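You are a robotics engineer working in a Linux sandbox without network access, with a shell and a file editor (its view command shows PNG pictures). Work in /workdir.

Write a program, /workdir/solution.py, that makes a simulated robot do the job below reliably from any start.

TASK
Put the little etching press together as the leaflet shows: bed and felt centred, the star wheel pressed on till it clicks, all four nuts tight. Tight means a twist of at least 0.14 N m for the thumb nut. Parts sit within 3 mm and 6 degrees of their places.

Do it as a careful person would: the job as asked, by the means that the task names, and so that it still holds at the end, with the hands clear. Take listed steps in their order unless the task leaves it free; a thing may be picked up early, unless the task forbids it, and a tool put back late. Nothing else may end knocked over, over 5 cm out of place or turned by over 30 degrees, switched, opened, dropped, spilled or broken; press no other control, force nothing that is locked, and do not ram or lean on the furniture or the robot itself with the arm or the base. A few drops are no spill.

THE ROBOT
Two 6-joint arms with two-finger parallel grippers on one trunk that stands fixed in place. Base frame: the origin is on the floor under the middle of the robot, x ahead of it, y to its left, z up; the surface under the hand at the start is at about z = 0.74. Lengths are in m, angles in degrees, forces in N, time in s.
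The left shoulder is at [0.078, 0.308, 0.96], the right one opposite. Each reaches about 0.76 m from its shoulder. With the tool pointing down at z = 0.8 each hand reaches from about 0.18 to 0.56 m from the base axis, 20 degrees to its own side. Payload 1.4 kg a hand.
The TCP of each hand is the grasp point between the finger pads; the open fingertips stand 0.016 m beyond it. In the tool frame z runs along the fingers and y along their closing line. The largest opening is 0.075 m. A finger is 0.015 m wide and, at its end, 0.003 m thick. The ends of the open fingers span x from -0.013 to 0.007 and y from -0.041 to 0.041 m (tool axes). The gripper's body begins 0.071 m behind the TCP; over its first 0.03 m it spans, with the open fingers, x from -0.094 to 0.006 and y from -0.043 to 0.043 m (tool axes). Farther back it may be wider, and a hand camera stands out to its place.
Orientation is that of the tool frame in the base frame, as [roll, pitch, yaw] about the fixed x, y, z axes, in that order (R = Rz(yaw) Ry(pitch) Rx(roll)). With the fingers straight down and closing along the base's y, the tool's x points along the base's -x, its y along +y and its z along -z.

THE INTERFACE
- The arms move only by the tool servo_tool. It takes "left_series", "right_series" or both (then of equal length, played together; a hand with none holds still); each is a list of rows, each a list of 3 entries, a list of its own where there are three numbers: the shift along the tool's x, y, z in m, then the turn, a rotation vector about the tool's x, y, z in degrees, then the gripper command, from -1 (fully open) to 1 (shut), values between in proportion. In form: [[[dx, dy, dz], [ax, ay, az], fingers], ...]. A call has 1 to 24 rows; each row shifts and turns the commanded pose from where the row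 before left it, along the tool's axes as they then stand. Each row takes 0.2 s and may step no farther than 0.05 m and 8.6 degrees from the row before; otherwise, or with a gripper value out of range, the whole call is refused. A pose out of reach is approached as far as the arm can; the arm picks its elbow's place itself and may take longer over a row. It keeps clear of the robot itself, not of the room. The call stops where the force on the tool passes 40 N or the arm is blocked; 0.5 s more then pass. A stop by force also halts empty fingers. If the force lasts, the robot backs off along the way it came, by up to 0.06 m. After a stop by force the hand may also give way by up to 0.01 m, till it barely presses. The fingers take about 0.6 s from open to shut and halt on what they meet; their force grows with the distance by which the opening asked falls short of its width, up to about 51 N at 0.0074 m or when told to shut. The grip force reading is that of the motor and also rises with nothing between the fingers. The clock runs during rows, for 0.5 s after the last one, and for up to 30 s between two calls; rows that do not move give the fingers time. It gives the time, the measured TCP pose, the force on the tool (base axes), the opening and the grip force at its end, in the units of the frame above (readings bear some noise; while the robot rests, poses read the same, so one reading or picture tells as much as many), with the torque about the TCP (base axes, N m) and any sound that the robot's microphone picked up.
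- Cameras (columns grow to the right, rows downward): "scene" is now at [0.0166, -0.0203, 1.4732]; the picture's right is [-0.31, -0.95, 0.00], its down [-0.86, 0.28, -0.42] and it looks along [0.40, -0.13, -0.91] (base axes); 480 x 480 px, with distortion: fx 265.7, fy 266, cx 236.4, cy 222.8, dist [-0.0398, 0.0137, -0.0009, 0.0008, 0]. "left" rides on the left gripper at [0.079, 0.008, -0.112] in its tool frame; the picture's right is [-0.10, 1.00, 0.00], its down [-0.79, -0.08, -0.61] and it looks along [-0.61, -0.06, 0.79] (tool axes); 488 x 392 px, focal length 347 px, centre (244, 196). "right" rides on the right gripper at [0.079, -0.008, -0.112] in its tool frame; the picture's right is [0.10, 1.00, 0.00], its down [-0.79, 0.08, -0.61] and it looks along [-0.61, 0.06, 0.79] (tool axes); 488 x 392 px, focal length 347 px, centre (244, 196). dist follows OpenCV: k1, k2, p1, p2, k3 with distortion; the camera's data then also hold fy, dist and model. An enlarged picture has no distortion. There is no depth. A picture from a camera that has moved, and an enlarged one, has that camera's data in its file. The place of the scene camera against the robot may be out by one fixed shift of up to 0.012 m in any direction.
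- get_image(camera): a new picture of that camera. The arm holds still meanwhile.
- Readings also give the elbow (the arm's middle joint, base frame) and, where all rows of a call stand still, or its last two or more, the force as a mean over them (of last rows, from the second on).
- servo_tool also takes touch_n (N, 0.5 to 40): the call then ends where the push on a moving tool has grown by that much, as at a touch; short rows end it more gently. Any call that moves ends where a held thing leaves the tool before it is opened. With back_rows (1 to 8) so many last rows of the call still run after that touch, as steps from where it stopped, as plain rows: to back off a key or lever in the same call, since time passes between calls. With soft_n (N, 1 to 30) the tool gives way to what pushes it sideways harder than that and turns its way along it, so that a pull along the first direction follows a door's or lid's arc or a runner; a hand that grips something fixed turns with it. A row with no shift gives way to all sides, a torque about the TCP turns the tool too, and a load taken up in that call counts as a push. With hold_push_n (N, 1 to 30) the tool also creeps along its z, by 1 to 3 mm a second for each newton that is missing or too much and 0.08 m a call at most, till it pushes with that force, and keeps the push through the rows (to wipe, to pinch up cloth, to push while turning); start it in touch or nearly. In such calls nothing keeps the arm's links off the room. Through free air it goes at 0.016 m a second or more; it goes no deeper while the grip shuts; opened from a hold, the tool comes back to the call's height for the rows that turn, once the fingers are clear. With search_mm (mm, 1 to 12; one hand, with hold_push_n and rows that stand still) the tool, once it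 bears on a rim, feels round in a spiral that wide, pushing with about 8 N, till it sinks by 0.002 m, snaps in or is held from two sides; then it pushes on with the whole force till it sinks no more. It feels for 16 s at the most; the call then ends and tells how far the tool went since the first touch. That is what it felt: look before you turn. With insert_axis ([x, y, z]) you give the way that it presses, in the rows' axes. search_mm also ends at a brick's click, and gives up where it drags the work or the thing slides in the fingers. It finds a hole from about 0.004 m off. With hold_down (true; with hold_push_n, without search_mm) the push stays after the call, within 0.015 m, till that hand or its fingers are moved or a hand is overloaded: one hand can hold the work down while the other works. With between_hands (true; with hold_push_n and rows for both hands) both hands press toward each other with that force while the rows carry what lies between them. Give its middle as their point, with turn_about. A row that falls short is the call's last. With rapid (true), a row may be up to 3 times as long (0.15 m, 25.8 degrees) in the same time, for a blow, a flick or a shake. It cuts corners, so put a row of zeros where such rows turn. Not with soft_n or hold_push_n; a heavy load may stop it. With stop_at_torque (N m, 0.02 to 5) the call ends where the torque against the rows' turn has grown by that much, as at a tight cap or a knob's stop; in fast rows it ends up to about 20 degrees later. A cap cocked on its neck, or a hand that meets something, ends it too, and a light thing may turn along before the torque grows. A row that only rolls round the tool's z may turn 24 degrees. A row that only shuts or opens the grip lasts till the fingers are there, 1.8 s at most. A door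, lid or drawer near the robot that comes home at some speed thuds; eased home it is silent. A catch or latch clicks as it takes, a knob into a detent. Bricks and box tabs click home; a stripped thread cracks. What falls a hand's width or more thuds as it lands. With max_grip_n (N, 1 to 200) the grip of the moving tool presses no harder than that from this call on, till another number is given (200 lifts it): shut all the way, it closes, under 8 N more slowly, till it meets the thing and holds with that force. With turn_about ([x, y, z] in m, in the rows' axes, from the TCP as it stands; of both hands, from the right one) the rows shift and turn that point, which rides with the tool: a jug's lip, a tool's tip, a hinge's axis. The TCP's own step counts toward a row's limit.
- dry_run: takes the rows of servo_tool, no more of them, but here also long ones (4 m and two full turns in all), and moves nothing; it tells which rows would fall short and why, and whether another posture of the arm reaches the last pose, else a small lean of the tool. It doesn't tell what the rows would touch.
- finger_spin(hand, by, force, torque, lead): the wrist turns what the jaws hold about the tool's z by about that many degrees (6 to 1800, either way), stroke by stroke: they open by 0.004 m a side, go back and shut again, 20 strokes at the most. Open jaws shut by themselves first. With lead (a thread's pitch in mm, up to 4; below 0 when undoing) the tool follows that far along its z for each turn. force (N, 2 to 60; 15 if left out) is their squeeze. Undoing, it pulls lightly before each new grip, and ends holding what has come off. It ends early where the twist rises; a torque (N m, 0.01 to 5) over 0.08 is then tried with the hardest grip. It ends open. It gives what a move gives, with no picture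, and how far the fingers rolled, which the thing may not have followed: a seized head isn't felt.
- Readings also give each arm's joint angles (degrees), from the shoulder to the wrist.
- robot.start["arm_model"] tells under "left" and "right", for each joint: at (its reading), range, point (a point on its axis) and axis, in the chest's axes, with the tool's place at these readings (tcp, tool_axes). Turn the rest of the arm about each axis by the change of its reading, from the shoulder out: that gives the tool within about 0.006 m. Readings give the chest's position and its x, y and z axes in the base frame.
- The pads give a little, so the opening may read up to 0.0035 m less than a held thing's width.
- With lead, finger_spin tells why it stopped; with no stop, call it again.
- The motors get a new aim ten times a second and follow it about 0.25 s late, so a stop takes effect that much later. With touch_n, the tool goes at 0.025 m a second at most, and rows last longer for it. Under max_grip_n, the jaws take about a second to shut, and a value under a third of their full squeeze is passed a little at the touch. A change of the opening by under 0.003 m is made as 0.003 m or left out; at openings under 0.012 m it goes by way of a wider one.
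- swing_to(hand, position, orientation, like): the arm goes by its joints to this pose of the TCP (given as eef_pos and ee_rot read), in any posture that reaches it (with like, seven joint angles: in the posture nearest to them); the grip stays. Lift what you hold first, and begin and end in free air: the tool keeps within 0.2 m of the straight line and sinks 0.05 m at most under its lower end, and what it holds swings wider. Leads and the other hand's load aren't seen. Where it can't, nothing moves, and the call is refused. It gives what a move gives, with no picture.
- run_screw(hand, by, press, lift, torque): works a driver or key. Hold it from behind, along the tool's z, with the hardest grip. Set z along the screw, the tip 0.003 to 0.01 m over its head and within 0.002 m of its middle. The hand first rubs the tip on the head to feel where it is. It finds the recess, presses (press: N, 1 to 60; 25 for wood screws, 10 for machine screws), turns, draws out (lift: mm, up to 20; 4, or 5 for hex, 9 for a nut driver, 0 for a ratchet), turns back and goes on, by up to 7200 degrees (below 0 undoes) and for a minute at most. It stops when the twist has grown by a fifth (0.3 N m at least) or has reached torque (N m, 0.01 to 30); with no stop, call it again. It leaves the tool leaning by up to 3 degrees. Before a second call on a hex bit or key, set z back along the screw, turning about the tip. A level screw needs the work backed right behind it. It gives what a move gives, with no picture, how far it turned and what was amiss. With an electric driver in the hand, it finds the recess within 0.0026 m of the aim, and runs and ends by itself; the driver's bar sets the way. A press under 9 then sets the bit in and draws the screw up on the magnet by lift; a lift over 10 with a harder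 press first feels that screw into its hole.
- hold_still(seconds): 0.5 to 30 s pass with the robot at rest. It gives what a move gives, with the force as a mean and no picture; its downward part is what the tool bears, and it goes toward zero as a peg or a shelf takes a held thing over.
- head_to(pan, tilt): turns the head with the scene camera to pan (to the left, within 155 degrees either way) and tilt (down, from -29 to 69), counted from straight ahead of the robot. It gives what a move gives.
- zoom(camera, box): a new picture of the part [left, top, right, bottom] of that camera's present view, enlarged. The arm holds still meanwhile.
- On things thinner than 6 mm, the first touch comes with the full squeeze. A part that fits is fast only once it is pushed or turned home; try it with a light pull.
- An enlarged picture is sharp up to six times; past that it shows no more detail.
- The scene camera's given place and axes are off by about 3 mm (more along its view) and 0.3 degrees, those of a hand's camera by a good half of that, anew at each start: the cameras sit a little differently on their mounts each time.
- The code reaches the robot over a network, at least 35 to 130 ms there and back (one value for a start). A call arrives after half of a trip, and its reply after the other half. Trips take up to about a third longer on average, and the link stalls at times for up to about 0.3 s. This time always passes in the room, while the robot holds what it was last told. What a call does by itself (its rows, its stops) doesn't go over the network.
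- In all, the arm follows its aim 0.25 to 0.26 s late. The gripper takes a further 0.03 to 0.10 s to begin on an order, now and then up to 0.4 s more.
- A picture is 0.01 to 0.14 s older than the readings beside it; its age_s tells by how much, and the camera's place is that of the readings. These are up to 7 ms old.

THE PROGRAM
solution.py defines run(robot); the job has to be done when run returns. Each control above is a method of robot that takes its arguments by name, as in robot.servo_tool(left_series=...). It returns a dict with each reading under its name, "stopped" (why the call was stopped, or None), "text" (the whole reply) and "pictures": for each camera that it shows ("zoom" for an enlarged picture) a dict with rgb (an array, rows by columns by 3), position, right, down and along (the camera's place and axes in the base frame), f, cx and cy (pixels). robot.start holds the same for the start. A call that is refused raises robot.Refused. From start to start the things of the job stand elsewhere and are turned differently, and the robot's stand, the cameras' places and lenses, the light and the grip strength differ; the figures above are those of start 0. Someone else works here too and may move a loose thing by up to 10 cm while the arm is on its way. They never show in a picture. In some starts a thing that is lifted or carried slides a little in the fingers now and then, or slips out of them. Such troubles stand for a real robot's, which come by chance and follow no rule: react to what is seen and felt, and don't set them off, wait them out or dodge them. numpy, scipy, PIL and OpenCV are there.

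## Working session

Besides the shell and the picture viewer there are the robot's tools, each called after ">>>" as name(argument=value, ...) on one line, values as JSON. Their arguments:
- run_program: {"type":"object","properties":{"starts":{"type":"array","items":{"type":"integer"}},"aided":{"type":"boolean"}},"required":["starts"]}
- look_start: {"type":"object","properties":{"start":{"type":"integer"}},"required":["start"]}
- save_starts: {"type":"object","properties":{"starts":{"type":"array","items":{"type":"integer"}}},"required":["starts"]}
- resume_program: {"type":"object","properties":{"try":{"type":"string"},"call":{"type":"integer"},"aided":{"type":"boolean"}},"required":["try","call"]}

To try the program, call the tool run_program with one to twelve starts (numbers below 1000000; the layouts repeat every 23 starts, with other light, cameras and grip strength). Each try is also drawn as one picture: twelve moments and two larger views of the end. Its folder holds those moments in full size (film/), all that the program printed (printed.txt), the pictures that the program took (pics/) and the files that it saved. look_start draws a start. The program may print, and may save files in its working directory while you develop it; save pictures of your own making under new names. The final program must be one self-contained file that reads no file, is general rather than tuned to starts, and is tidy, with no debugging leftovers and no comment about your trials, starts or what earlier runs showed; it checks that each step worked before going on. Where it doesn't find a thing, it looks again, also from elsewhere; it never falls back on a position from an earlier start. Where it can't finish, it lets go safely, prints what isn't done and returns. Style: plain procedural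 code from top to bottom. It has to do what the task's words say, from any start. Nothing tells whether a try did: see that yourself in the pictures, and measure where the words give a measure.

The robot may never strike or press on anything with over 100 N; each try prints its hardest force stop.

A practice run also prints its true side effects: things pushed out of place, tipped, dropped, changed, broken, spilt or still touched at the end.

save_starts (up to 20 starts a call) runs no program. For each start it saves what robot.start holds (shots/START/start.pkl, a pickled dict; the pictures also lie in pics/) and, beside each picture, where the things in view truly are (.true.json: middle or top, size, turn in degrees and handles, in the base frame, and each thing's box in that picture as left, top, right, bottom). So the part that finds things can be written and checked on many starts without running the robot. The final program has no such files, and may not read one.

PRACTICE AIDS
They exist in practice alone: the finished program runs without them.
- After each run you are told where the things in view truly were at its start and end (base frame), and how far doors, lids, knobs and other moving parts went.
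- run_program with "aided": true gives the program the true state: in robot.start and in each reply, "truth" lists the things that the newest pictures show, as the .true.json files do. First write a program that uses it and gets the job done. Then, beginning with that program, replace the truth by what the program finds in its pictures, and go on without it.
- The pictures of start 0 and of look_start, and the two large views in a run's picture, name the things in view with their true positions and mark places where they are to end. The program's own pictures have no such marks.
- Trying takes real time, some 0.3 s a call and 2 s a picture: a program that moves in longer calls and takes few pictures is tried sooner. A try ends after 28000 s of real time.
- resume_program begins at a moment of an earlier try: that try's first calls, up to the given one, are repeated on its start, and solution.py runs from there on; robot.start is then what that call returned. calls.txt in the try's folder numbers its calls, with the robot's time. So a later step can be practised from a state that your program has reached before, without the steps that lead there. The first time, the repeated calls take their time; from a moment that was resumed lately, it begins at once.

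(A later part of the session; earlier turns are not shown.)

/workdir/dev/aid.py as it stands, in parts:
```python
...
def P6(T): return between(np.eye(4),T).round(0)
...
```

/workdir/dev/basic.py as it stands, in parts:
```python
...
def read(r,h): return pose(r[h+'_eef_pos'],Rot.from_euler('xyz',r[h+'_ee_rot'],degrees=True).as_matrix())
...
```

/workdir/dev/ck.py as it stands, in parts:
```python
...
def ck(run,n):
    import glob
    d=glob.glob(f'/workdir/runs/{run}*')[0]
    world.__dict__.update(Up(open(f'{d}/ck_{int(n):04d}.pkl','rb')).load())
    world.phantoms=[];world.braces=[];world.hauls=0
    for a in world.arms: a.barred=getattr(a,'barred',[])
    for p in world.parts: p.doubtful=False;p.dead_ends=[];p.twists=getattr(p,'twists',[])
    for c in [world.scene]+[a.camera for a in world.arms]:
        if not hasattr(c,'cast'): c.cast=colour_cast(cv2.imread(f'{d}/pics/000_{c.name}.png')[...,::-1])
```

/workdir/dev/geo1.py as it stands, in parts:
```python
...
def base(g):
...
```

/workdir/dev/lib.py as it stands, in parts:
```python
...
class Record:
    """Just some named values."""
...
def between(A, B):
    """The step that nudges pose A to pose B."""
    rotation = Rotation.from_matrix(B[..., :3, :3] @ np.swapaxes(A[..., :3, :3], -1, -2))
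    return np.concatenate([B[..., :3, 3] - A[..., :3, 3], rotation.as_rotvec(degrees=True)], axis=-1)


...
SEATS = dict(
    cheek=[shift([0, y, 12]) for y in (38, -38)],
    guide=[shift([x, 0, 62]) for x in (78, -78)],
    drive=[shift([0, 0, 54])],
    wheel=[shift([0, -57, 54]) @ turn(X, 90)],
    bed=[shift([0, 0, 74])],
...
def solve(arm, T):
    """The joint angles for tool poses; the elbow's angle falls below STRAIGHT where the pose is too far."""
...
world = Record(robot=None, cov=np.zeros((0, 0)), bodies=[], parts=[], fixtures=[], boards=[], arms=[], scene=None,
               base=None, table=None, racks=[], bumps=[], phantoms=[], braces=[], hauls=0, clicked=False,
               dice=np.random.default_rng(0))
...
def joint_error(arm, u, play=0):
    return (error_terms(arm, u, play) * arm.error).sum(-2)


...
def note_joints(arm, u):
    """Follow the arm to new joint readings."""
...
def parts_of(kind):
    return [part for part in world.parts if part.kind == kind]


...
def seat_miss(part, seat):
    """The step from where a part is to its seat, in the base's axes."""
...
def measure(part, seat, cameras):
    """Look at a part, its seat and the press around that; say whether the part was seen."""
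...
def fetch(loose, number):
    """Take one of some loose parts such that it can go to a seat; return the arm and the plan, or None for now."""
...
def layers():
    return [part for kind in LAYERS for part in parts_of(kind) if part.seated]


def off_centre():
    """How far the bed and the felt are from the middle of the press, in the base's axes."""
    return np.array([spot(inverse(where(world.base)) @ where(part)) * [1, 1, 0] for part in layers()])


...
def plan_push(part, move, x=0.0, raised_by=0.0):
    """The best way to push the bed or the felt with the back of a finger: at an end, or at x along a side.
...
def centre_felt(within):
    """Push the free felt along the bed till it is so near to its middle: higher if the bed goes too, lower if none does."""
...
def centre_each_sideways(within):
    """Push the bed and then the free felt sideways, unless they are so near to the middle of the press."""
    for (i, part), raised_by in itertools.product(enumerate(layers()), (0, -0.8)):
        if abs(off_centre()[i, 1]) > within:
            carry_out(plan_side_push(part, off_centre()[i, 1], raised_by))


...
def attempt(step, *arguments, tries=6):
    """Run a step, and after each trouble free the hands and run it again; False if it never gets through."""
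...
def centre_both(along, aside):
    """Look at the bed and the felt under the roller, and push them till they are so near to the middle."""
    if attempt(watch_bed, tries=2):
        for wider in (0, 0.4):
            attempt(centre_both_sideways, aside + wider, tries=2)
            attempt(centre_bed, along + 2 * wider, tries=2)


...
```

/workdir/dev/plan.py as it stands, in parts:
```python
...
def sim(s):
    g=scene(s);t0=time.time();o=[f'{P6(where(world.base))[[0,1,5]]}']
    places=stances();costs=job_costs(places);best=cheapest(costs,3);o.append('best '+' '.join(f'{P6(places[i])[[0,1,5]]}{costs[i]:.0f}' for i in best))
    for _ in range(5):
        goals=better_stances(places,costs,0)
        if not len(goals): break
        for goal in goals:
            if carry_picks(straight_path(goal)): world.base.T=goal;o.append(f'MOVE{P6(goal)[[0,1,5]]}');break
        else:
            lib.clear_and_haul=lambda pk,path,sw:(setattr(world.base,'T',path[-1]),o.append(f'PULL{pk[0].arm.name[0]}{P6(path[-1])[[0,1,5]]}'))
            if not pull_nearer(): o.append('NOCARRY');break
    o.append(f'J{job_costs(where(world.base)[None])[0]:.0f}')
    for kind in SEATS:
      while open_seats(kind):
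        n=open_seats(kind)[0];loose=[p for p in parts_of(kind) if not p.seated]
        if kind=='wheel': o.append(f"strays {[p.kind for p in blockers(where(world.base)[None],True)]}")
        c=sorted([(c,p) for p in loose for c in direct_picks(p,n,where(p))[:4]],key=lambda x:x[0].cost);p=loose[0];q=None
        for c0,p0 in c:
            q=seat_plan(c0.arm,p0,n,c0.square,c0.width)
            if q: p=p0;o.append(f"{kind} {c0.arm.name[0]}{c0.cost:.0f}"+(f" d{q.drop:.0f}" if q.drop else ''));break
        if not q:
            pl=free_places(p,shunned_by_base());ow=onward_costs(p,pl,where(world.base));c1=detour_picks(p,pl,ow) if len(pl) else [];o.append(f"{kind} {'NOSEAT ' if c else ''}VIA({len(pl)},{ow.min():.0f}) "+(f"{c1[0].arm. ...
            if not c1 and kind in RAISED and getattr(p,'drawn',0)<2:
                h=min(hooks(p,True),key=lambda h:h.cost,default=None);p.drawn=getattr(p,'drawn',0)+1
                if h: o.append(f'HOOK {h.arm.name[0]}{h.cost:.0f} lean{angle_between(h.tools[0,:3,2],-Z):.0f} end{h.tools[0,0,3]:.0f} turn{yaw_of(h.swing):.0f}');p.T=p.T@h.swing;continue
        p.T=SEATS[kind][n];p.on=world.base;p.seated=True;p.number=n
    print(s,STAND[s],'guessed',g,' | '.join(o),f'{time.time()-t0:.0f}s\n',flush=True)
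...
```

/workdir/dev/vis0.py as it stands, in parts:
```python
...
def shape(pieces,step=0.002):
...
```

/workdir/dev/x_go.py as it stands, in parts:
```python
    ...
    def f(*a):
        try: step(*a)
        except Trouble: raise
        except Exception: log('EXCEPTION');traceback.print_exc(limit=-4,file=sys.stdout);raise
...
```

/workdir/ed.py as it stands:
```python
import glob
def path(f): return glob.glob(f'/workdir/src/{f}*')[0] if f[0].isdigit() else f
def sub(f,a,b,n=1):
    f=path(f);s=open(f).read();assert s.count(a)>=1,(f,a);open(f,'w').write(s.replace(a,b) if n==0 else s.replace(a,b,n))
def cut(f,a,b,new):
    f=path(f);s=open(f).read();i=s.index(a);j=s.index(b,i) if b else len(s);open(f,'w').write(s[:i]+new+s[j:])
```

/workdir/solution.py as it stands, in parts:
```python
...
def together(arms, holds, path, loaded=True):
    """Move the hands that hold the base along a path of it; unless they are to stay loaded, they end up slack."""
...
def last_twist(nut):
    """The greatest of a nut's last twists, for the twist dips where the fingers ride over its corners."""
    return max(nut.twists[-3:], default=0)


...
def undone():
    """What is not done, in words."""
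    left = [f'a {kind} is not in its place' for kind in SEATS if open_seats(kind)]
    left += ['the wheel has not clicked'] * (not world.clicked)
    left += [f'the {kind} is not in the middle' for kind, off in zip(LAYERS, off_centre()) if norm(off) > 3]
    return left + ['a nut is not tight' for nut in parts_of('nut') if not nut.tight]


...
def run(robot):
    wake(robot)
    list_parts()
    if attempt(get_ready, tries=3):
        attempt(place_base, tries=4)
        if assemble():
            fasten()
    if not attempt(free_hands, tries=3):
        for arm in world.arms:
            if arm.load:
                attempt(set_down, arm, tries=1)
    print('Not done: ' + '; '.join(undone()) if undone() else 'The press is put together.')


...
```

```bash
cd /workdir/dev; cat > t62.py <<'E'
from rb import *
import lib,time
lib.log=lambda *a:print(*a)
ck('049_start41',452)
lib.take=lambda part,pick:print('take',part.kind,pick.index,pick.cost)
t=time.time();print(lib.fetch(parts_of('wheel'),0),time.time()-t)
d=glob.glob('/workdir/runs/049_start50*')[0]
cks=sorted(int(f[-8:-4]) for f in glob.glob(d+'/ck_*.pkl'))
print(cks)
for n in ('use','travel','stay','withdraw','watch_bed'): setattr(lib,n,lambda *a,**k:None)
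lib.set_fingers=lambda arm,o,**k:None
lib.come_down=lambda arm,g:True
def arrive(arm,goal,r): note_joints(arm,solve(arm,goal)-joint_error(arm,solve(arm,goal),arm.play))
lib.arrive=arrive
lib.look=lambda cam,parts,*a:parts
ck('049_start50',cks[-1])
print(off_centre())
lib.centre_both(1.5,2.1)
print(off_centre())
ck('049_start50',[c for c in cks if c<=480][-1])
print(off_centre())
lib.centre_felt(1.8);lib.centre_each_sideways(1.0);print(off_centre())
lib.come_down=lambda arm,g:False
for i in range(3):
    p=plan_push(layers()[0],4*X);print(p.cost,p.arm.name,p.opening,P6(p.tool) if 'P6' in globals() else between(np.eye(4),p.tool).round())
    lib.attempt(lib.carry_out,p,tries=1)
ck('049_start54',1863)
lib.world.base.last=Record(amount=0)
print([seat_miss(b,SEATS['bridge'][b.number]).round(1) for b in parts_of('bridge')])
lib.measure(parts_of('nut')[0],SEATS['nut'][0],[world.scene])
print([seat_miss(b,SEATS['bridge'][b.number]).round(1) for b in parts_of('bridge')])
E
python3 t62.py 2>&1 | cut -c1-200; cat x_go.py; cat ../build.py
```

```text
take wheel 67 11.419127534998992
None 1.1019539833068848
[29, 129, 167, 201, 236, 276, 353, 372, 390, 439, 472, 643, 696, 727, 759, 790, 827, 882, 916, 948, 1021, 1076, 1136, 1193, 1383, 1426, 1435, 1484, 1520, 1563, 1580, 1602, 1616, 1632, 1647, 1660, 1674
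[[1.29 3.05 0.  ]
 [2.99 0.93 0.  ]]
push bed [54. 28.  0.] [-0.  -3.2 -0. ] left 3.2 reach 0.7 [-0.1 -0.  -0.  -0.   0.  -0. ]
push reach 0.7 left 2.5 [2.5 2.5] [-0.8 -0.1 -0.  -0.   0.  -0.4] [-0.2 -0.5  1.4]
push reach 2.7 left 1.5 [1.5 1.5] [-2.  -0.3 -0.  -0.   0.  -0.9] [-0.2 -0.5  1.4]
push reach 4.2 left 0.7 [0.7 0.7] [-2.9 -0.4 -0.  -0.   0.  -1.3] [-0.2 -0.5  1.4]
push reach 5.0 left 0.4 [0.4 0.4] [-3.3 -0.5 -0.  -0.   0.  -1.5] [-0.2 -0.5  1.4]
push bed [100.   0.   0.] [-1.4 -0.  -0. ] left 1.4 reach -1.2 [-0.1 -0.1  0.  -0.   0.  -0. ]
push reach -1.2 left 1.4 [1.4 1.4] [-0.1 -0.1  0.  -0.   0.  -0. ] [-0.2 -0.5  1.4]
push reach 0.2 left 0.7 [0.7 0.7] [ 0.   0.6  0.  -0.   0.  -0. ] [-0.2 -0.5  1.4]
push reach 0.9 left 0.3 [0.4 0.3] [ 0.1  0.9  0.  -0.   0.  -0. ] [-0.2 -0.5  1.4]
[[ 0.24  1.65  0.  ]
 [ 1.89 -0.51  0.  ]]
[[ 1.2   0.93  0.  ]
 [ 3.76 -0.73  0.  ]]
push felt [70.  0.  0.] [-2.6 -0.  -0. ] left 2.6 reach 0.0 [-0. -0. -0. -0.  0. -0.]
push reach 0.0 left 2.5 [2.5 2.5] [-0.  0. -0. -0.  0. -0.] [ 0.7  1.1 -1.3]
push reach 2.0 left 1.5 [1.5 1.5] [ 0.2  1.  -0.  -0.   0.  -0. ] [ 0.7  1.1 -1.3]
push reach 3.5 left 0.8 [0.8 0.8] [ 0.4  1.7 -0.  -0.   0.  -0. ] [ 0.7  1.1 -1.3]
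push reach 4.3 left 0.4 [0.4 0.4] [ 0.5  2.1 -0.  -0.   0.  -0. ] [ 0.7  1.1 -1.3]
[[ 1.2   0.93  0.  ]
 [ 1.57 -0.73  0.  ]]
5.035815754491224e-05 left 24 [-116.    1.   15. -127.  127.    0.]
Trouble: the fingers do not get to the bed
3.856909477371848 left 46 [-127.    1.   15. -127.  127.    0.]
Trouble: the fingers do not get to the bed
8.847482618345705 left 46 [-124.   -2.   22.  122. -125.  -27.]
Trouble: the fingers do not get to the bed
[array([0.8, 0.3, 0.9, 0.1, 1.4, 0.2]), array([ 4.6, -2.1, -8. , 10.2, -2. ,  0.1])]
[array([0.8, 0.3, 0.9, 0.1, 1.4, 0.2]), array([-0., -0.,  0., -0., -0.,  0.])]
import traceback,resource
_adv=advance
def advance(kind):
    if os.path.exists('/workdir/dev/until.txt') and kind in open('/workdir/dev/until.txt').read().split():
        log('UNTIL');sys.stdout.flush();raise SystemExit
    _adv(kind);save(kind)
_screw=screw
def screw(n,d):
    log('screw',n,d);_screw(n,d);save('screw')
_fh=free_hands
def free_hands():
    save('trouble?');_fh()
_T=Trouble.__init__
def _init(s,*a):
    _T(s,*a)
    if 'look from' not in a[0]: log('TROUBLE',*a,[f.name for f in traceback.extract_stack()[-5:-1]])
Trouble.__init__=_init
_attempt=attempt
def attempt(step,*a,**k):
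    def f(*a):
        try: step(*a)
        except Trouble: raise
        except Exception: log('EXCEPTION');traceback.print_exc(limit=-4,file=sys.stdout);raise
    return _attempt(f,*a,**k)
_gr=get_ready
def get_ready():
    if getattr(world,'calls0',0): return
    _gr();log(world.red,[spot(b.T) for b in world.boards],[p.kind for p in missing()]);save()
_wake,_lp,_pb=wake,list_parts,place_base
def wake(robot):
    if not restore(robot): _wake(Spy(robot));_lp()
def list_parts(): pass
def place_base():
    if not mounted(): _pb()
_run=run
def run(robot):
    _run(robot);save('end')
    log('END',[(q.kind,seat_miss(q,SEATS[q.kind][q.number]).round(1)[:3].tolist()) for q in mounted()])
    log(f'cpu {time.process_time():.0f} rss {resource.getrusage(0).ru_maxrss/1e3:.0f}')
import sys,glob,re
src=''.join(open(f).read() for f in sorted(glob.glob('/workdir/src/*.py')))
open('/workdir/dev/lib.py','w').write(src)
if len(sys.argv)>1:
    src+='\n\nimport sys;sys.path.insert(0,"/workdir/dev")\n'+open('/workdir/dev/aid.py').read()+'\n'+open(sys.argv[1]).read()
else:
    src=re.sub(r'(?m)^ +log\(.*\n','',src)
open('/workdir/solution.py','w').write(src)
print(len(src.split('\n')),'lines')
```

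```bash
cd /workdir; cat > /tmp/e2.py <<'E'
from ed import *
sub('90','''    print('Not done: ' + '; '.join(undone()) if undone() else 'The press is put together.')
''','''    if undone():
        print('Not done: ' + '; '.join(undone()))
    else:
        twists = ', '.join(f'{last_twist(nut):.2f}' for nut in parts_of('nut'))
        print(f'The press is put together; the nuts took twists of {twists} N m.')
''')
E
python3 /tmp/e2.py; sed -i 's/direct_picks(p,n,where(p))/direct_picks(p,n,12)/' dev/plan.py; python3 build.py; cat lint.py | head -20; python3 lint.py | grep -v "unused local\|shadow"; grep -n "log(" solution.py; awk 'length>124' solution.py | wc -l; python3 -c "import ast;ast.parse(open('solution.py').read())"; head -40 solution.py; grep -n "open(\|import \|print(" solution.py | grep -v "_open(" ; rm -rf src_050; cp -r src src_050; cp solution.py dev/solution_050_clean.py; df -h /workdir | tail -1
```

```text
3590 lines
import ast,builtins,sys,symtable
src=open(sys.argv[1] if len(sys.argv)>1 else 'dev/lib.py').read()
t=symtable.symtable(src,'x','exec');top={s.get_name() for s in t.get_symbols() if s.is_assigned() or s.is_imported() or s.is_namespace()}
used=set()
def walk(t):
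    for s in t.get_symbols():
        if s.is_referenced() and (s.is_global() or t.get_type()=='module'):
            used.add(s.get_name())
            if s.get_name() not in top and not hasattr(builtins,s.get_name()): print('undefined',s.get_name(),'in',t.get_name())
        if t.get_type()=='function' and s.is_local() and not s.is_referenced() and not s.get_name().startswith(('_','.')) and not any(s.get_name() in [x.get_name() for x in c.get_symbols()] for c in t.get_children()): print('unused local',s.get_name(),'in',t.get_name())
        if t.get_type()=='function' and s.is_local() and s.get_name() in top: SH.append((s.get_name(),t.get_name()))
    for c in t.get_children(): walk(c)
SH=[];walk(t);print('unused',top-used);print('shadow',SH)
print('long',[(i+1,len(l)) for i,l in enumerate(src.split('\n')) if len(l)>125])
undefined log in press
undefined log in start_thread
undefined log in turn_nut
undefined log in watch_bed
undefined log in carry_out
unused {'run'}
long [(3158, 204), (3297, 160), (3459, 146), (3467, 160)]
926:    light = np.log(rgb + 4)
0
"""Put the little etching press together.

Every part has a model made of convex pieces. The models' edges are fitted to the pictures, and one Kalman
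filter keeps the poses of all parts together with the errors of both arms and of all cameras. Grasps and paths
are planned against the same models. Lengths are in mm and angles in degrees, except in the calls to the robot.
"""
import functools
import itertools

import cv2
import numpy as np
from scipy.sparse.csgraph import shortest_path
from scipy.spatial import ConvexHull
from scipy.spatial.transform import Rotation

cv2.setNumThreads(1)
RAD = np.pi / 180
X, Y, Z = np.eye(3)


class Record:
    """Just some named values."""

    def __init__(self, **values):
        self.__dict__.update(values)


class Trouble(Exception):
    """A step did not work out."""


# ---------------------------------------------------------------- poses

def norm(v):
    return np.linalg.norm(v, axis=-1)


def unit(v):
    v = np.asarray(v, float)
    return v / np.maximum(norm(v), 1e-12)[..., None]
7:import functools
8:import itertools
10:import cv2
11:import numpy as np
12:from scipy.sparse.csgraph import shortest_path
13:from scipy.spatial import ConvexHull
14:from scipy.spatial.transform import Rotation
3524:            print('Trouble:', trouble)
3586:        print('Not done: ' + '; '.join(undone()))
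3589:        print(f'The press is put together; the nuts took twists of {twists} N m.')
/dev/vda        252G   11G   72G  13% /
```

```bash
cd /workdir; python3 lint.py solution.py | grep -v "shadow"; grep -o "world\.[a-z_0-9]*" solution.py | sort | uniq -c; grep -n "world.red\b\|world.overview\|world.red " solution.py | head
```

```text
unused local c in genexpr
unused local key in gather
unused local close in gap
unused local inner in gripper_shape
unused local weights in gravity_load
unused local frames in limbs
unused local screws in sway
unused local part in screens
unused local view in screens
unused local without in screens
unused local T in group_samples
unused local view in group_samples
unused local C in group_samples
unused local things in group_samples
unused local prior in fit
unused local cov in follow_load
unused local things in follow_load
unused local view in look
unused local view in floor_seen
unused local uv in floor_seen
unused local least in blobs
unused local labels in blobs
unused local stats in blobs
unused local yaws in guesses
unused local in_front in unexplained
unused local colours in search
unused local arm in carried
unused local without in obstacles
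unused local height in raised
unused local inward in raised
unused local out in raised
unused local top in route
unused local up in route
unused local level in route
unused local shares in nearest_on
unused local first in servo
unused local kind in parts_of
unused local count in note_red_mark
unused local around in surroundings
unused local due in search_seats
unused local spins in search_seats
unused local heights in search_seats
unused local half in sites
unused local cost in grasps
unused local shallowness in grasps
unused local tools in fingertips
unused local widths in fingertips
unused local hub in push_lead
unused local way in push_lead
unused local number in direct_picks
unused local enough in direct_picks
unused local B in direct_picks
unused local T in direct_picks
unused local y in stances
unused local taken in open_seats
unused local left in carry_costs
unused local right in carry_costs
unused local at_both in carry_costs
unused local tools in detour_picks
unused local things in opening_for
unused local places in take_costs
unused local index in take_costs
unused local tools in descent
unused local room in lying_in
unused local poses in blockers
unused local wheel in blockers
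unused local second in hands_apart
unused local cost in pull_nearer
unused local kinds in measure
unused local plan in tuck_poses
unused local aside in tuck_poses
unused local side in tuck_poses
unused local entry in tuck_poses
unused local enough in fetch
unused local second in next_brace
unused {'run'}
long []
     33 world.arms
     79 world.base
     12 world.boards
      2 world.bodies
      3 world.braces
      4 world.bumps
      8 world.clicked
     26 world.cov
      3 world.dice
      8 world.fixtures
      2 world.hauls
      2 world.overview
     19 world.parts
      4 world.phantoms
      2 world.racks
      6 world.red
      3 world.rim
      3 world.robot
      9 world.scene
      3 world.table
1655:    world.fixtures, world.red = [], np.zeros((2, 2))
1660:    view = world.overview = overview()
1675:    for count, side in zip(world.red, (-1, 1)):
1685:    votes = 3 * world.red[:, 0] - world.red[:, 1]
1687:        world.base.T, world.red = world.base.T @ turn(Z, 180), world.red[::-1].copy()
1839:    map_table(world.overview)
```

>>> run_program(starts=[71,75,78,81,83,67])

```text
start 71: the program ran to its end; ended at 3406 s after 1833 calls; force stops 0; side effects: none; picture: runs/050_start71/film.png
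truly, at the start (base frame, m): press base middle [0.562, 0.009, 0.817], turned 54.0 degrees; side cheek middle [0.655, 0.32, 0.805], turned -90.0 degrees; pressure block middle [0.495, 0.35, 0.763], turned -90.0 degrees; bridge bar middle [0.575, 0.32, 0.762], turned -90.0 degrees; guide roller middle [0.5, 0.23, 0.756], turned -90.0 degrees; side cheek middle [0.655, 0.21, 0.805], turned -90.0 degrees; pressure block middle [0.495, 0.29, 0.763], turned -90.0 degrees; bridge bar middle [0.575, 0.21, 0.762], turned -90.0 degrees; guide roller middle [0.5, 0.178, 0.756], turned -90.0 degrees; long drive roller middle [0.469, -0.186, 0.764], turned -90.0 degrees; black top roller middle [0.48, -0.248, 0.764], turned -90.0 degrees; press bed middle [0.652, -0.265, 0.762], turned -90.0 degrees; press felt middle [0.57, -0.295, 0.759], turned -90.0 degrees; star wheel middle [0.46, -0.358, 0.765], turned 162.0 degrees; thumb nut middle [0.4, 0.291, 0.756], turned 18.0 degrees; thumb nut middle [0.444, 0.28, 0.756], turned 114.0 degrees
truly, at the end (base frame, m): press base middle [0.456, 0.052, 0.817], turned 17.0 degrees; side cheek middle [0.445, 0.089, 0.812], turned -163.0 degrees; pressure block middle [0.446, 0.089, 0.862], turned -163.0 degrees; bridge bar middle [0.467, 0.015, 0.881], turned -163.0 degrees; guide roller middle [0.381, 0.03, 0.806], turned -163.0 degrees; side cheek middle [0.467, 0.015, 0.812], turned -164.0 degrees; pressure block middle [0.467, 0.014, 0.862], turned -164.0 degrees; bridge bar middle [0.446, 0.088, 0.881], turned 16.0 degrees; guide roller middle [0.53, 0.074, 0.806], turned -164.0 degrees; long drive roller middle [0.459, 0.04, 0.798], turned 17.0 degrees; black top roller middle [0.456, 0.05, 0.843], turned 16.0 degrees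; press bed middle [0.456, 0.051, 0.818], turned -165.0 degrees; press felt middle [0.454, 0.051, 0.825], turned 15.0 degrees; star wheel middle [0.477, -0.019, 0.798], turned 17.0 degrees; thumb nut middle [0.494, 0.023, 0.895], turned 121.0 degrees; thumb nut middle [0.418, 0.08, 0.895], turned -149.0 degrees
Trouble: the left arm was held up: fell short
Trouble: the fingers do not get to the bed
Trouble: the bridge does not sit right
Trouble: the nut slipped out of the right hand
The press is put together; the nuts took twists of 0.34, 0.32, 0.33, 0.39 N m.

start 75: the program ran to its end; ended at 3342 s after 1791 calls; force stops 0; side effects: none; picture: runs/050_start75/film.png
truly, at the start (base frame, m): press base middle [0.538, -0.057, 0.817], turned -84.0 degrees; side cheek middle [0.655, 0.27, 0.805], turned -90.0 degrees; pressure block middle [0.533, 0.282, 0.763], turned -109.0 degrees; bridge bar middle [0.575, 0.27, 0.762], turned -90.0 degrees; guide roller middle [0.5, 0.18, 0.756], turned -90.0 degrees; side cheek middle [0.655, 0.16, 0.805], turned -90.0 degrees; pressure block middle [0.53, 0.242, 0.763], turned 127.0 degrees; bridge bar middle [0.429, 0.145, 0.754], turned 97.0 degrees; guide roller middle [0.5, 0.128, 0.756], turned -90.0 degrees; long drive roller middle [0.468, -0.236, 0.764], turned -90.0 degrees; black top roller middle [0.48, -0.298, 0.764], turned -90.0 degrees; press bed middle [0.652, -0.315, 0.762], turned -90.0 degrees; press felt middle [0.57, -0.345, 0.759], turned -90.0 degrees; star wheel middle [0.419, -0.397, 0.765], turned 168.0 degrees; thumb nut middle [0.482, 0.344, 0.75], turned 70.0 degrees; thumb nut middle [0.532, 0.344, 0.749], turned -46.0 degrees
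truly, at the end (base frame, m): press base middle [0.451, -0.031, 0.817], turned -105.0 degrees; side cheek middle [0.489, -0.041, 0.812], turned -105.0 degrees; pressure block middle [0.414, -0.021, 0.862], turned 76.0 degrees; bridge bar middle [0.489, -0.041, 0.881], turned -105.0 degrees; guide roller middle [0.432, -0.107, 0.806], turned -105.0 degrees; side cheek middle [0.414, -0.021, 0.812], turned -104.0 degrees; pressure block middle [0.488, -0.041, 0.862], turned 75.0 degrees; bridge bar middle [0.414, -0.021, 0.881], turned 75.0 degrees; guide roller middle [0.472, 0.044, 0.806], turned -105.0 degrees; long drive roller middle [0.441, -0.028, 0.798], turned -105.0 degrees; black top roller middle [0.45, -0.03, 0.843], turned -105.0 degrees; press bed middle [0.45, -0.031, 0.818], turned 76.0 degrees; press felt middle [0.45, -0.03, 0.825], turned -104.0 degrees; star wheel middle [0.381, -0.012, 0.798], turned 75.0 degrees; thumb nut middle [0.495, -0.013, 0.895], turned -30.0 degrees; thumb nut middle [0.422, 0.006, 0.895], turned -131.0 degrees
Trouble: the nut has turned too far in the fingers
The press is put together; the nuts took twists of 0.32, 0.21, 0.40, 0.24 N m.

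start 78: the program ran to its end; ended at 3307 s after 1799 calls; force stops 0; side effects: none; picture: runs/050_start78/film.png
truly, at the start (base frame, m): press base middle [0.553, 0.027, 0.817], turned 90.0 degrees; side cheek middle [0.655, 0.37, 0.805], turned -90.0 degrees; pressure block middle [0.495, 0.4, 0.763], turned -90.0 degrees; bridge bar middle [0.546, 0.41, 0.754], turned 111.0 degrees; guide roller middle [0.5, 0.28, 0.756], turned -90.0 degrees; side cheek middle [0.655, 0.26, 0.805], turned -90.0 degrees; pressure block middle [0.457, 0.42, 0.763], turned 176.0 degrees; bridge bar middle [0.575, 0.26, 0.762], turned -90.0 degrees; guide roller middle [0.5, 0.228, 0.756], turned -90.0 degrees; long drive roller middle [0.468, -0.136, 0.764], turned -90.0 degrees; black top roller middle [0.48, -0.198, 0.764], turned -90.0 degrees; press bed middle [0.652, -0.215, 0.762], turned -90.0 degrees; press felt middle [0.57, -0.245, 0.759], turned -90.0 degrees; star wheel middle [0.46, -0.285, 0.765], turned -45.0 degrees; thumb nut middle [0.5, 0.335, 0.756], turned -105.0 degrees; thumb nut middle [0.383, 0.24, 0.751], turned -161.0 degrees
truly, at the end (base frame, m): press base middle [0.457, 0.096, 0.817], turned 17.0 degrees; side cheek middle [0.469, 0.059, 0.812], turned -163.0 degrees; pressure block middle [0.469, 0.059, 0.862], turned -163.0 degrees; bridge bar middle [0.445, 0.133, 0.881], turned -162.0 degrees; guide roller middle [0.532, 0.12, 0.806], turned -163.0 degrees; side cheek middle [0.446, 0.133, 0.812], turned -163.0 degrees; pressure block middle [0.446, 0.133, 0.862], turned -163.0 degrees; bridge bar middle [0.468, 0.059, 0.881], turned 17.0 degrees; guide roller middle [0.383, 0.074, 0.806], turned -163.0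 degrees; long drive roller middle [0.461, 0.087, 0.798], turned 18.0 degrees; black top roller middle [0.458, 0.095, 0.842], turned 17.0 degrees; press bed middle [0.458, 0.097, 0.818], turned -163.0 degrees; press felt middle [0.455, 0.096, 0.825], turned 17.0 degrees; star wheel middle [0.48, 0.027, 0.798], turned -162.0 degrees; thumb nut middle [0.495, 0.068, 0.895], turned -58.0 degrees; thumb nut middle [0.441, 0.051, 0.895], turned -58.0 degrees
The press is put together; the nuts took twists of 0.37, 0.32, 0.35, 0.34 N m.

start 81: the program ran to its end; ended at 2575 s after 1328 calls; force stops 0; side effects: none; picture: runs/050_start81/film.png
truly, at the start (base frame, m): press base middle [0.456, -0.107, 0.817], turned -142.0 degrees; side cheek middle [0.555, 0.22, 0.805], turned -90.0 degrees; pressure block middle [0.375, 0.274, 0.763], turned 28.0 degrees; bridge bar middle [0.475, 0.22, 0.762], turned -90.0 degrees; guide roller middle [0.4, 0.13, 0.756], turned -90.0 degrees; side cheek middle [0.555, 0.11, 0.805], turned -90.0 degrees; pressure block middle [0.395, 0.19, 0.763], turned -90.0 degrees; bridge bar middle [0.284, 0.159, 0.753], turned -177.0 degrees; guide roller middle [0.4, 0.078, 0.756], turned -90.0 degrees; long drive roller middle [0.366, -0.282, 0.764], turned -91.0 degrees; black top roller middle [0.376, -0.344, 0.764], turned -91.0 degrees; press bed middle [0.547, -0.365, 0.762], turned -91.0 degrees; press felt middle [0.464, -0.394, 0.759], turned -91.0 degrees; star wheel middle [0.319, -0.434, 0.765], turned 94.0 degrees; thumb nut middle [0.438, 0.17, 0.756], turned 129.0 degrees; thumb nut middle [0.304, 0.265, 0.756], turned -98.0 degrees
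truly, at the end (base frame, m): press base middle [0.355, -0.086, 0.817], turned -163.0 degrees; side cheek middle [0.344, -0.049, 0.812], turned -163.0 degrees; pressure block middle [0.345, -0.049, 0.862], turned 17.0 degrees; bridge bar middle [0.345, -0.049, 0.881], turned 17.0 degrees; guide roller middle [0.28, -0.107, 0.806], turned -163.0 degrees; side cheek middle [0.367, -0.123, 0.812], turned -163.0 degrees; pressure block middle [0.367, -0.123, 0.862], turned -163.0 degrees; bridge bar middle [0.366, -0.123, 0.881], turned 17.0 degrees; guide roller middle [0.43, -0.063, 0.806], turned 17.0 degrees; long drive roller middle [0.353, -0.076, 0.798], turned -164.0 degrees; black top roller middle [0.355, -0.086, 0.842], turned 17.0 degrees; press bed middle [0.354, -0.086, 0.818], turned 17.0 degrees; press felt middle [0.355, -0.085, 0.825], turned 16.0 degrees; star wheel middle [0.335, -0.016, 0.798], turned -163.0 degrees; thumb nut middle [0.371, -0.041, 0.895], turned 73.0 degrees; thumb nut middle [0.317, -0.057, 0.895], turned -16.0 degrees
Trouble: the drive has turned too far in the fingers
Trouble: the left hand cannot hold the press down
The press is put together; the nuts took twists of 0.28, 0.24, 0.25, 0.28 N m.

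start 83: the program ran to its end; ended at 3456 s after 1749 calls; force stops 0; side effects: none; picture: runs/050_start83/film.png
truly, at the start (base frame, m): press base middle [0.572, -0.06, 0.817], turned -155.0 degrees; side cheek middle [0.655, 0.27, 0.805], turned -90.0 degrees; pressure block middle [0.5, 0.273, 0.763], turned -103.0 degrees; bridge bar middle [0.574, 0.294, 0.761], turned -150.0 degrees; guide roller middle [0.5, 0.18, 0.756], turned -90.0 degrees; side cheek middle [0.655, 0.16, 0.805], turned -90.0 degrees; pressure block middle [0.382, 0.235, 0.754], turned -177.0 degrees; bridge bar middle [0.575, 0.16, 0.762], turned -90.0 degrees; guide roller middle [0.5, 0.128, 0.756], turned -90.0 degrees; long drive roller middle [0.46, -0.234, 0.764], turned -88.0 degrees; black top roller middle [0.473, -0.296, 0.764], turned -88.0 degrees; press bed middle [0.646, -0.308, 0.762], turned -88.0 degrees; press felt middle [0.565, -0.34, 0.759], turned -88.0 degrees; star wheel middle [0.456, -0.384, 0.765], turned -43.0 degrees; thumb nut middle [0.396, 0.294, 0.756], turned -8.0 degrees; thumb nut middle [0.446, 0.227, 0.756], turned -121.0 degrees
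truly, at the end (base frame, m): press base middle [0.453, 0.003, 0.817], turned 15.0 degrees; side cheek middle [0.464, -0.035, 0.812], turned -165.0 degrees; pressure block middle [0.444, 0.039, 0.862], turned 15.0 degrees; bridge bar middle [0.443, 0.039, 0.881], turned -164.0 degrees; guide roller middle [0.529, 0.022, 0.806], turned -165.0 degrees; side cheek middle [0.444, 0.039, 0.812], turned -165.0 degrees; pressure block middle [0.464, -0.034, 0.862], turned -165.0 degrees; bridge bar middle [0.463, -0.035, 0.881], turned 15.0 degrees; guide roller middle [0.378, -0.017, 0.806], turned -165.0 degrees; long drive roller middle [0.457, -0.01, 0.798], turned 15.0 degrees; black top roller middle [0.454, 0.003, 0.842], turned 15.0 degrees; press bed middle [0.453, 0.001, 0.818], turned 14.0 degrees; press felt middle [0.452, 0.003, 0.825], turned -164.0 degrees; star wheel middle [0.473, -0.071, 0.798], turned -165.0 degrees; thumb nut middle [0.471, 0.047, 0.895], turned -27.0 degrees; thumb nut middle [0.436, -0.041, 0.895], turned -136.0 degrees
Trouble: the felt slipped out of the right hand
Trouble: the nut has turned too far in the fingers
The press is put together; the nuts took twists of 0.32, 0.29, 0.25, 0.32 N m.

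start 67: the program ran to its end; ended at 1317 s after 688 calls; force stops 4, the hardest at 46 N; side effects: none; picture: runs/050_start67/film.png
truly, at the start (base frame, m): press base middle [0.501, -0.048, 0.817], turned -99.0 degrees; side cheek middle [0.605, 0.27, 0.805], turned -90.0 degrees; pressure block middle [0.431, 0.32, 0.763], turned 53.0 degrees; bridge bar middle [0.502, 0.316, 0.757], turned -121.0 degrees; guide roller middle [0.45, 0.18, 0.756], turned -90.0 degrees; side cheek middle [0.605, 0.16, 0.805], turned -90.0 degrees; pressure block middle [0.422, 0.216, 0.763], turned -166.0 degrees; bridge bar middle [0.525, 0.16, 0.762], turned -90.0 degrees; guide roller middle [0.45, 0.128, 0.756], turned -90.0 degrees; long drive roller middle [0.418, -0.236, 0.764], turned -90.0 degrees; black top roller middle [0.43, -0.298, 0.764], turned -90.0 degrees; press bed middle [0.602, -0.315, 0.762], turned -90.0 degrees; press felt middle [0.52, -0.345, 0.759], turned -90.0 degrees; star wheel middle [0.41, -0.385, 0.765], turned -45.0 degrees; thumb nut middle [0.371, 0.14, 0.756], turned -89.0 degrees; thumb nut middle [0.387, 0.321, 0.756], turned 154.0 degrees
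truly, at the end (base frame, m): press base middle [0.394, 0.023, 0.817], turned 0.0 degrees; side cheek middle [0.395, 0.061, 0.812], turned -179.0 degrees; pressure block middle [0.431, 0.32, 0.763], turned 53.0 degrees; bridge bar middle [0.502, 0.316, 0.757], turned -121.0 degrees; guide roller middle [0.316, 0.023, 0.806], turned 180.0 degrees; side cheek middle [0.394, -0.016, 0.812], turned 180.0 degrees; pressure block middle [0.422, 0.216, 0.763], turned -166.0 degrees; bridge bar middle [0.525, 0.16, 0.762], turned -90.0 degrees; guide roller middle [0.472, 0.022, 0.806], turned -180.0 degrees; long drive roller middle [0.395, 0.01, 0.798], turned 0.0 degrees; black top roller middle [0.43, -0.298, 0.764], turned -90.0 degrees; press bed middle [0.466, -0.048, 0.781], turned -58.0 degrees; press felt middle [0.524, 0.061, 0.783], turned -178.0 degrees; star wheel middle [0.394, -0.053, 0.798], turned 180.0 degrees; thumb nut middle [0.371, 0.14, 0.756], turned -89.0 degrees; thumb nut middle [0.387, 0.321, 0.756], turned 154.0 degrees
Trouble: the felt does not sit right
Trouble: the felt slipped out of the left hand
Trouble: no way to take the felt
Trouble: no way to take the felt
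Trouble: the left hand has met something
Trouble: the felt does not sit right
Not done: a felt is not in its place; a top is not in its place; a block is not in its place; a bridge is not in its place; a nut is not in its place; the bed is not in the middle; a nut is not tight; a nut is not tight; a nut is not tight; a nut is not tight
```

```bash
cd /workdir; cat runs/050_start67/printed.txt; ls runs/050_start67 | head; ls runs/050_start67/pics | wc -l; sed -n '440,690p' runs/050_start67/calls.txt | awk '{printf "%s:%s:%s ", $1,$2,$NF}' | cut -c1-7000; head -3 runs/050_start67/calls.txt
```

```text
Trouble: the felt does not sit right
Trouble: the felt slipped out of the left hand
Trouble: no way to take the felt
Trouble: no way to take the felt
Trouble: the left hand has met something
Trouble: the felt does not sit right
Not done: a felt is not in its place; a top is not in its place; a block is not in its place; a bridge is not in its place; a nut is not in its place; the bed is not in the middle; a nut is not tight; a nut is not tight; a nut is not tight; a nut is not tight
calls.txt
film
film.png
pics
printed.txt
solution.py
524
440:808.9:servo_tool 441:810.7:servo_tool 442:812.2:servo_tool 443:814.3:servo_tool 444:814.4:zoom 445:820.5:servo_tool 446:823.7:servo_tool 447:823.8:zoom 448:826.5:servo_tool 449:826.6:zoom 450:827.4:zoom 451:829.8:servo_tool 452:829.9:zoom 453:830.1:zoom 454:832.5:servo_tool 455:834.7:servo_tool 456:837.8:servo_tool 457:840.4:servo_tool 458:840.5:zoom 459:840.7:zoom 460:844.3:servo_tool 461:844.4:zoom 462:844.7:zoom 463:845.8:servo_tool 464:846.8:servo_tool 465:849.3:servo_tool 466:849.4:zoom 467:849.7:zoom 468:851.0:servo_tool 469:856.6:servo_tool 470:861.4:servo_tool 471:861.5:zoom 472:862.6:servo_tool 473:864.8:servo_tool 474:864.9:zoom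 475:867.2:servo_tool 476:868.7:servo_tool 477:871.4:servo_tool 478:873.5:servo_tool 479:873.5:zoom 480:879.6:servo_tool 481:883.9:servo_tool 482:884.0:zoom 483:886.9:servo_tool 484:887.0:zoom 485:887.4:zoom 486:890.0:servo_tool 487:890.1:zoom 488:890.3:zoom 489:892.8:servo_tool 490:895.6:servo_tool 491:897.9:servo_tool 492:898.0:zoom 493:898.3:zoom 494:899.5:servo_tool 495:900.5:servo_tool 496:902.5:servo_tool 497:902.6:zoom 498:903.0:zoom 499:907.5:servo_tool 500:907.6:zoom 501:913.4:servo_tool 502:916.3:servo_tool 503:918.0:servo_tool 504:924.1:servo_tool 505:928.2:servo_tool 506:928.3:zoom 507:929.4:servo_tool 508:930.8:servo_tool 509:931.8:servo_tool 510:934.1:servo_tool 511:934.2:zoom 512:936.5:servo_tool 513:939.1:servo_tool 514:940.2:servo_tool 515:942.1:servo_tool 516:946.2:servo_tool 517:946.3:zoom 518:952.7:servo_tool 519:958.2:servo_tool 520:959.9:servo_tool 521:959.9:zoom 522:960.0:zoom 523:960.1:zoom 524:960.2:zoom 525:971.5:zoom 526:971.7:zoom 527:971.8:zoom 528:984.9:servo_tool 529:990.5:servo_tool 530:993.8:servo_tool 531:993.9:zoom 532:996.0:servo_tool 533:996.1:zoom 534:996.4:zoom 535:1002.0:servo_tool 536:1004.8:servo_tool 537:1004.9:zoom 538:1005.0:zoom 539:1005.1:zoom 540:1005.2:zoom 541:1018.6:zoom 542:1018.8:zoom 543:1018.9:zoom 544:1032.2:zoom 545:1032.3:zoom 546:1032.4:zoom 547:1032.5:zoom 548:1032.6:zoom 549:1032.7:zoom 550:1032.8:zoom 551:1032.9:zoom 552:1033.0:zoom 553:1033.1:zoom 554:1033.2:zoom 555:1033.3:zoom 556:1033.4:zoom 557:1033.5:zoom 558:1053.3:servo_tool 559:1056.0:servo_tool 560:1056.1:zoom 561:1062.1:servo_tool 562:1064.5:servo_tool 563:1066.0:servo_tool 564:1071.5:servo_tool 565:1075.4:servo_tool 566:1075.5:zoom 567:1080.2:servo_tool 568:1080.4:zoom 569:1085.0:servo_tool 570:1086.2:servo_tool 571:1088.4:servo_tool 572:1088.5:zoom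 573:1090.2:servo_tool 574:1095.8:servo_tool 575:1099.6:servo_tool 576:1100.5:servo_tool 577:1106.1:servo_tool 578:1110.1:servo_tool 579:1110.2:zoom 580:1115.1:servo_tool 581:1115.3:zoom 582:1119.9:servo_tool 583:1120.9:servo_tool 584:1123.1:servo_tool 585:1123.2:zoom 586:1125.5:servo_tool 587:1127.8:servo_tool 588:1130.0:servo_tool 589:1131.6:servo_tool 590:1132.4:servo_tool 591:1133.8:servo_tool 592:1134.9:servo_tool 593:1136.1:servo_tool 594:1136.2:zoom 595:1138.2:servo_tool 596:1138.4:zoom 597:1140.2:servo_tool 598:1141.4:servo_tool 599:1143.7:servo_tool 600:1143.8:zoom 601:1146.1:servo_tool 602:1148.3:servo_tool 603:1150.5:servo_tool 604:1152.2:servo_tool 605:1154.7:servo_tool 606:1157.2:servo_tool 607:1157.3:zoom 608:1163.6:servo_tool 609:1165.6:servo_tool 610:1165.7:zoom 611:1166.8:zoom 612:1166.9:zoom 613:1167.0:zoom 614:1167.1:zoom 615:1169.7:servo_tool 616:1169.8:zoom 617:1170.1:zoom 618:1172.5:servo_tool 619:1172.5:zoom 620:1173.0:zoom 621:1175.2:servo_tool 622:1177.5:servo_tool 623:1180.6:servo_tool 624:1180.7:zoom 625:1181.7:zoom 626:1183.5:servo_tool 627:1183.5:zoom 628:1184.0:zoom 629:1185.8:servo_tool 630:1187.0:servo_tool 631:1187.2:zoom 632:1193.3:servo_tool 633:1193.4:zoom 634:1194.3:zoom 635:1194.5:zoom 636:1194.6:zoom 637:1194.7:zoom 638:1200.0:servo_tool 639:1202.3:servo_tool 640:1202.3:zoom 641:1203.5:zoom 642:1205.8:servo_tool 643:1205.9:zoom 644:1206.4:zoom 645:1208.7:servo_tool 646:1211.7:servo_tool 647:1213.9:servo_tool 648:1214.0:zoom 649:1215.4:zoom 650:1218.0:servo_tool 651:1218.2:zoom 652:1218.6:zoom 653:1220.6:servo_tool 654:1220.7:zoom 655:1221.0:zoom 656:1226.7:servo_tool 657:1228.5:servo_tool 658:1228.6:zoom 659:1229.7:zoom 660:1235.4:servo_tool 661:1238.6:servo_tool 662:1238.7:zoom 663:1239.7:zoom 664:1245.3:servo_tool 665:1249.8:servo_tool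 666:1249.9:zoom 667:1250.5:zoom 668:1256.1:servo_tool 669:1261.6:servo_tool 670:1265.3:servo_tool 671:1265.5:zoom 672:1266.0:zoom 673:1272.7:servo_tool 674:1278.2:servo_tool 675:1283.6:servo_tool 676:1289.0:servo_tool 677:1293.7:servo_tool 678:1293.8:zoom 679:1295.2:zoom 680:1298.2:servo_tool 681:1300.0:servo_tool 682:1301.3:servo_tool 683:1301.4:zoom 684:1301.7:zoom 685:1307.0:servo_tool 686:1307.1:zoom 687:1315.1:servo_tool 688:1317.1:servo_tool 
1 2.2 s servo_tool
2 7.2 s servo_tool
3 7.3 s zoom
```

View /workdir/runs/050_start67/film.png

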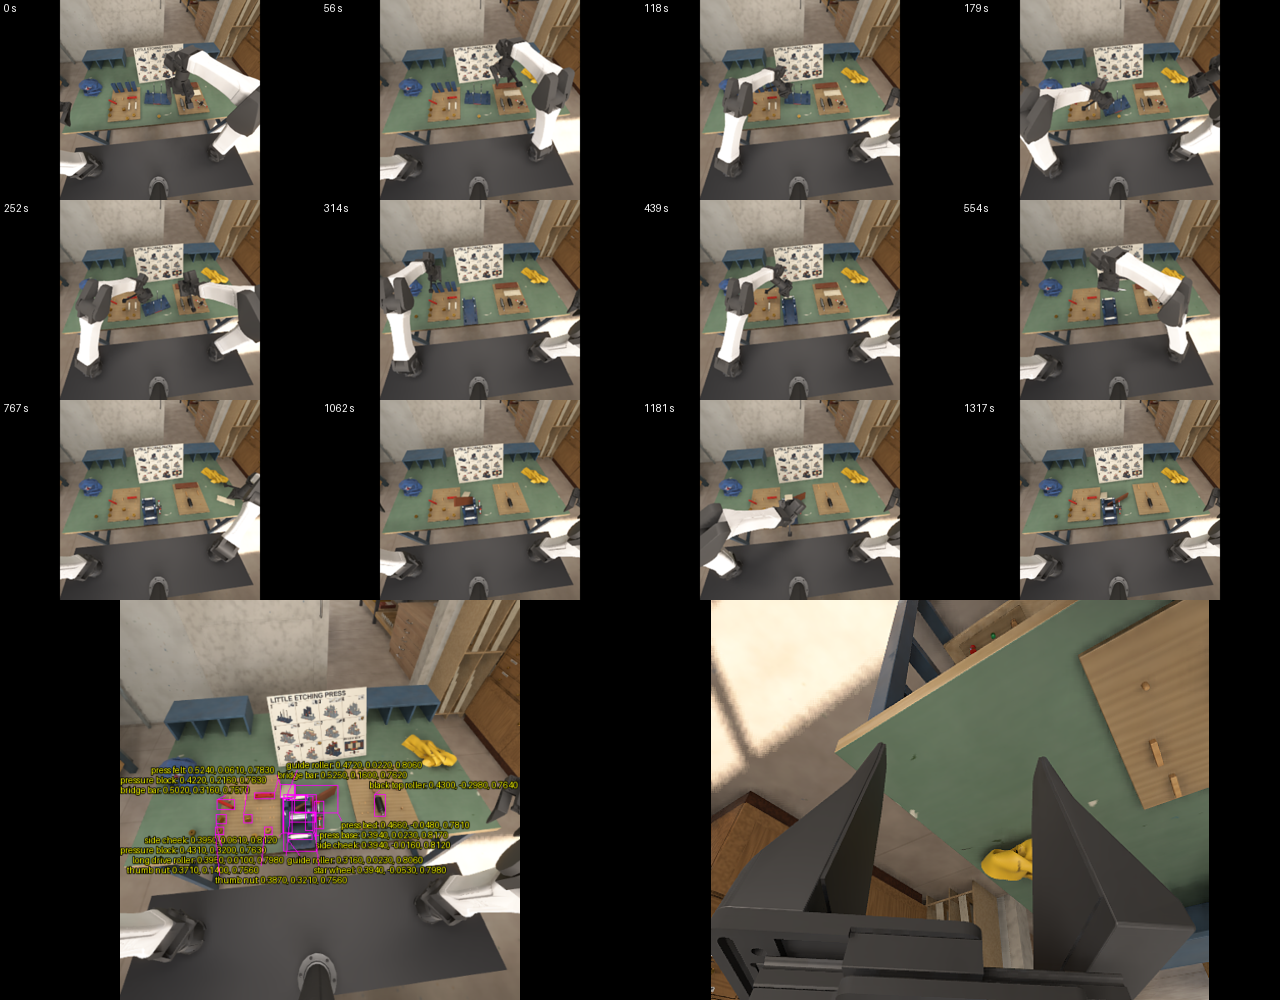

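```bash
cd /workdir; cat > dev/sheet.py <<'E'
import sys,glob,cv2,numpy as np
run,a,b,out=sys.argv[1],int(sys.argv[2]),int(sys.argv[3]),sys.argv[4]
cols=int(sys.argv[5]) if len(sys.argv)>5 else 6
w=int(sys.argv[6]) if len(sys.argv)>6 else 300
d=glob.glob(f'/workdir/runs/{run}*')[0]
zs=[int(l.split()[0]) for l in open(d+'/calls.txt') if l.split()[-1]=='zoom']
fs=sorted(glob.glob(d+'/pics/*_zoom.png'),key=lambda f:int(f.split('/')[-1].split('_')[0]))
assert len(zs)==len(fs)
ims=[]
for n,f in zip(zs,fs):
    if a<=n<=b:
        im=cv2.imread(f);k=w/max(im.shape[:2]);im=cv2.resize(im,None,fx=k,fy=k,interpolation=cv2.INTER_AREA)
        M=np.zeros((w,w,3),np.uint8);M[:im.shape[0],:im.shape[1]]=im[:w,:w]
        cv2.putText(M,str(n),(4,18),0,.6,(0,255,255),2);ims.append(M)
while len(ims)%cols: ims.append(0*ims[0])
cv2.imwrite(out,np.vstack([np.hstack(ims[i:i+cols]) for i in range(0,len(ims),cols)]))
E
python3 dev/sheet.py 050_start67 444 540 /tmp/s.png 6 300
```

```text
(no output)
```

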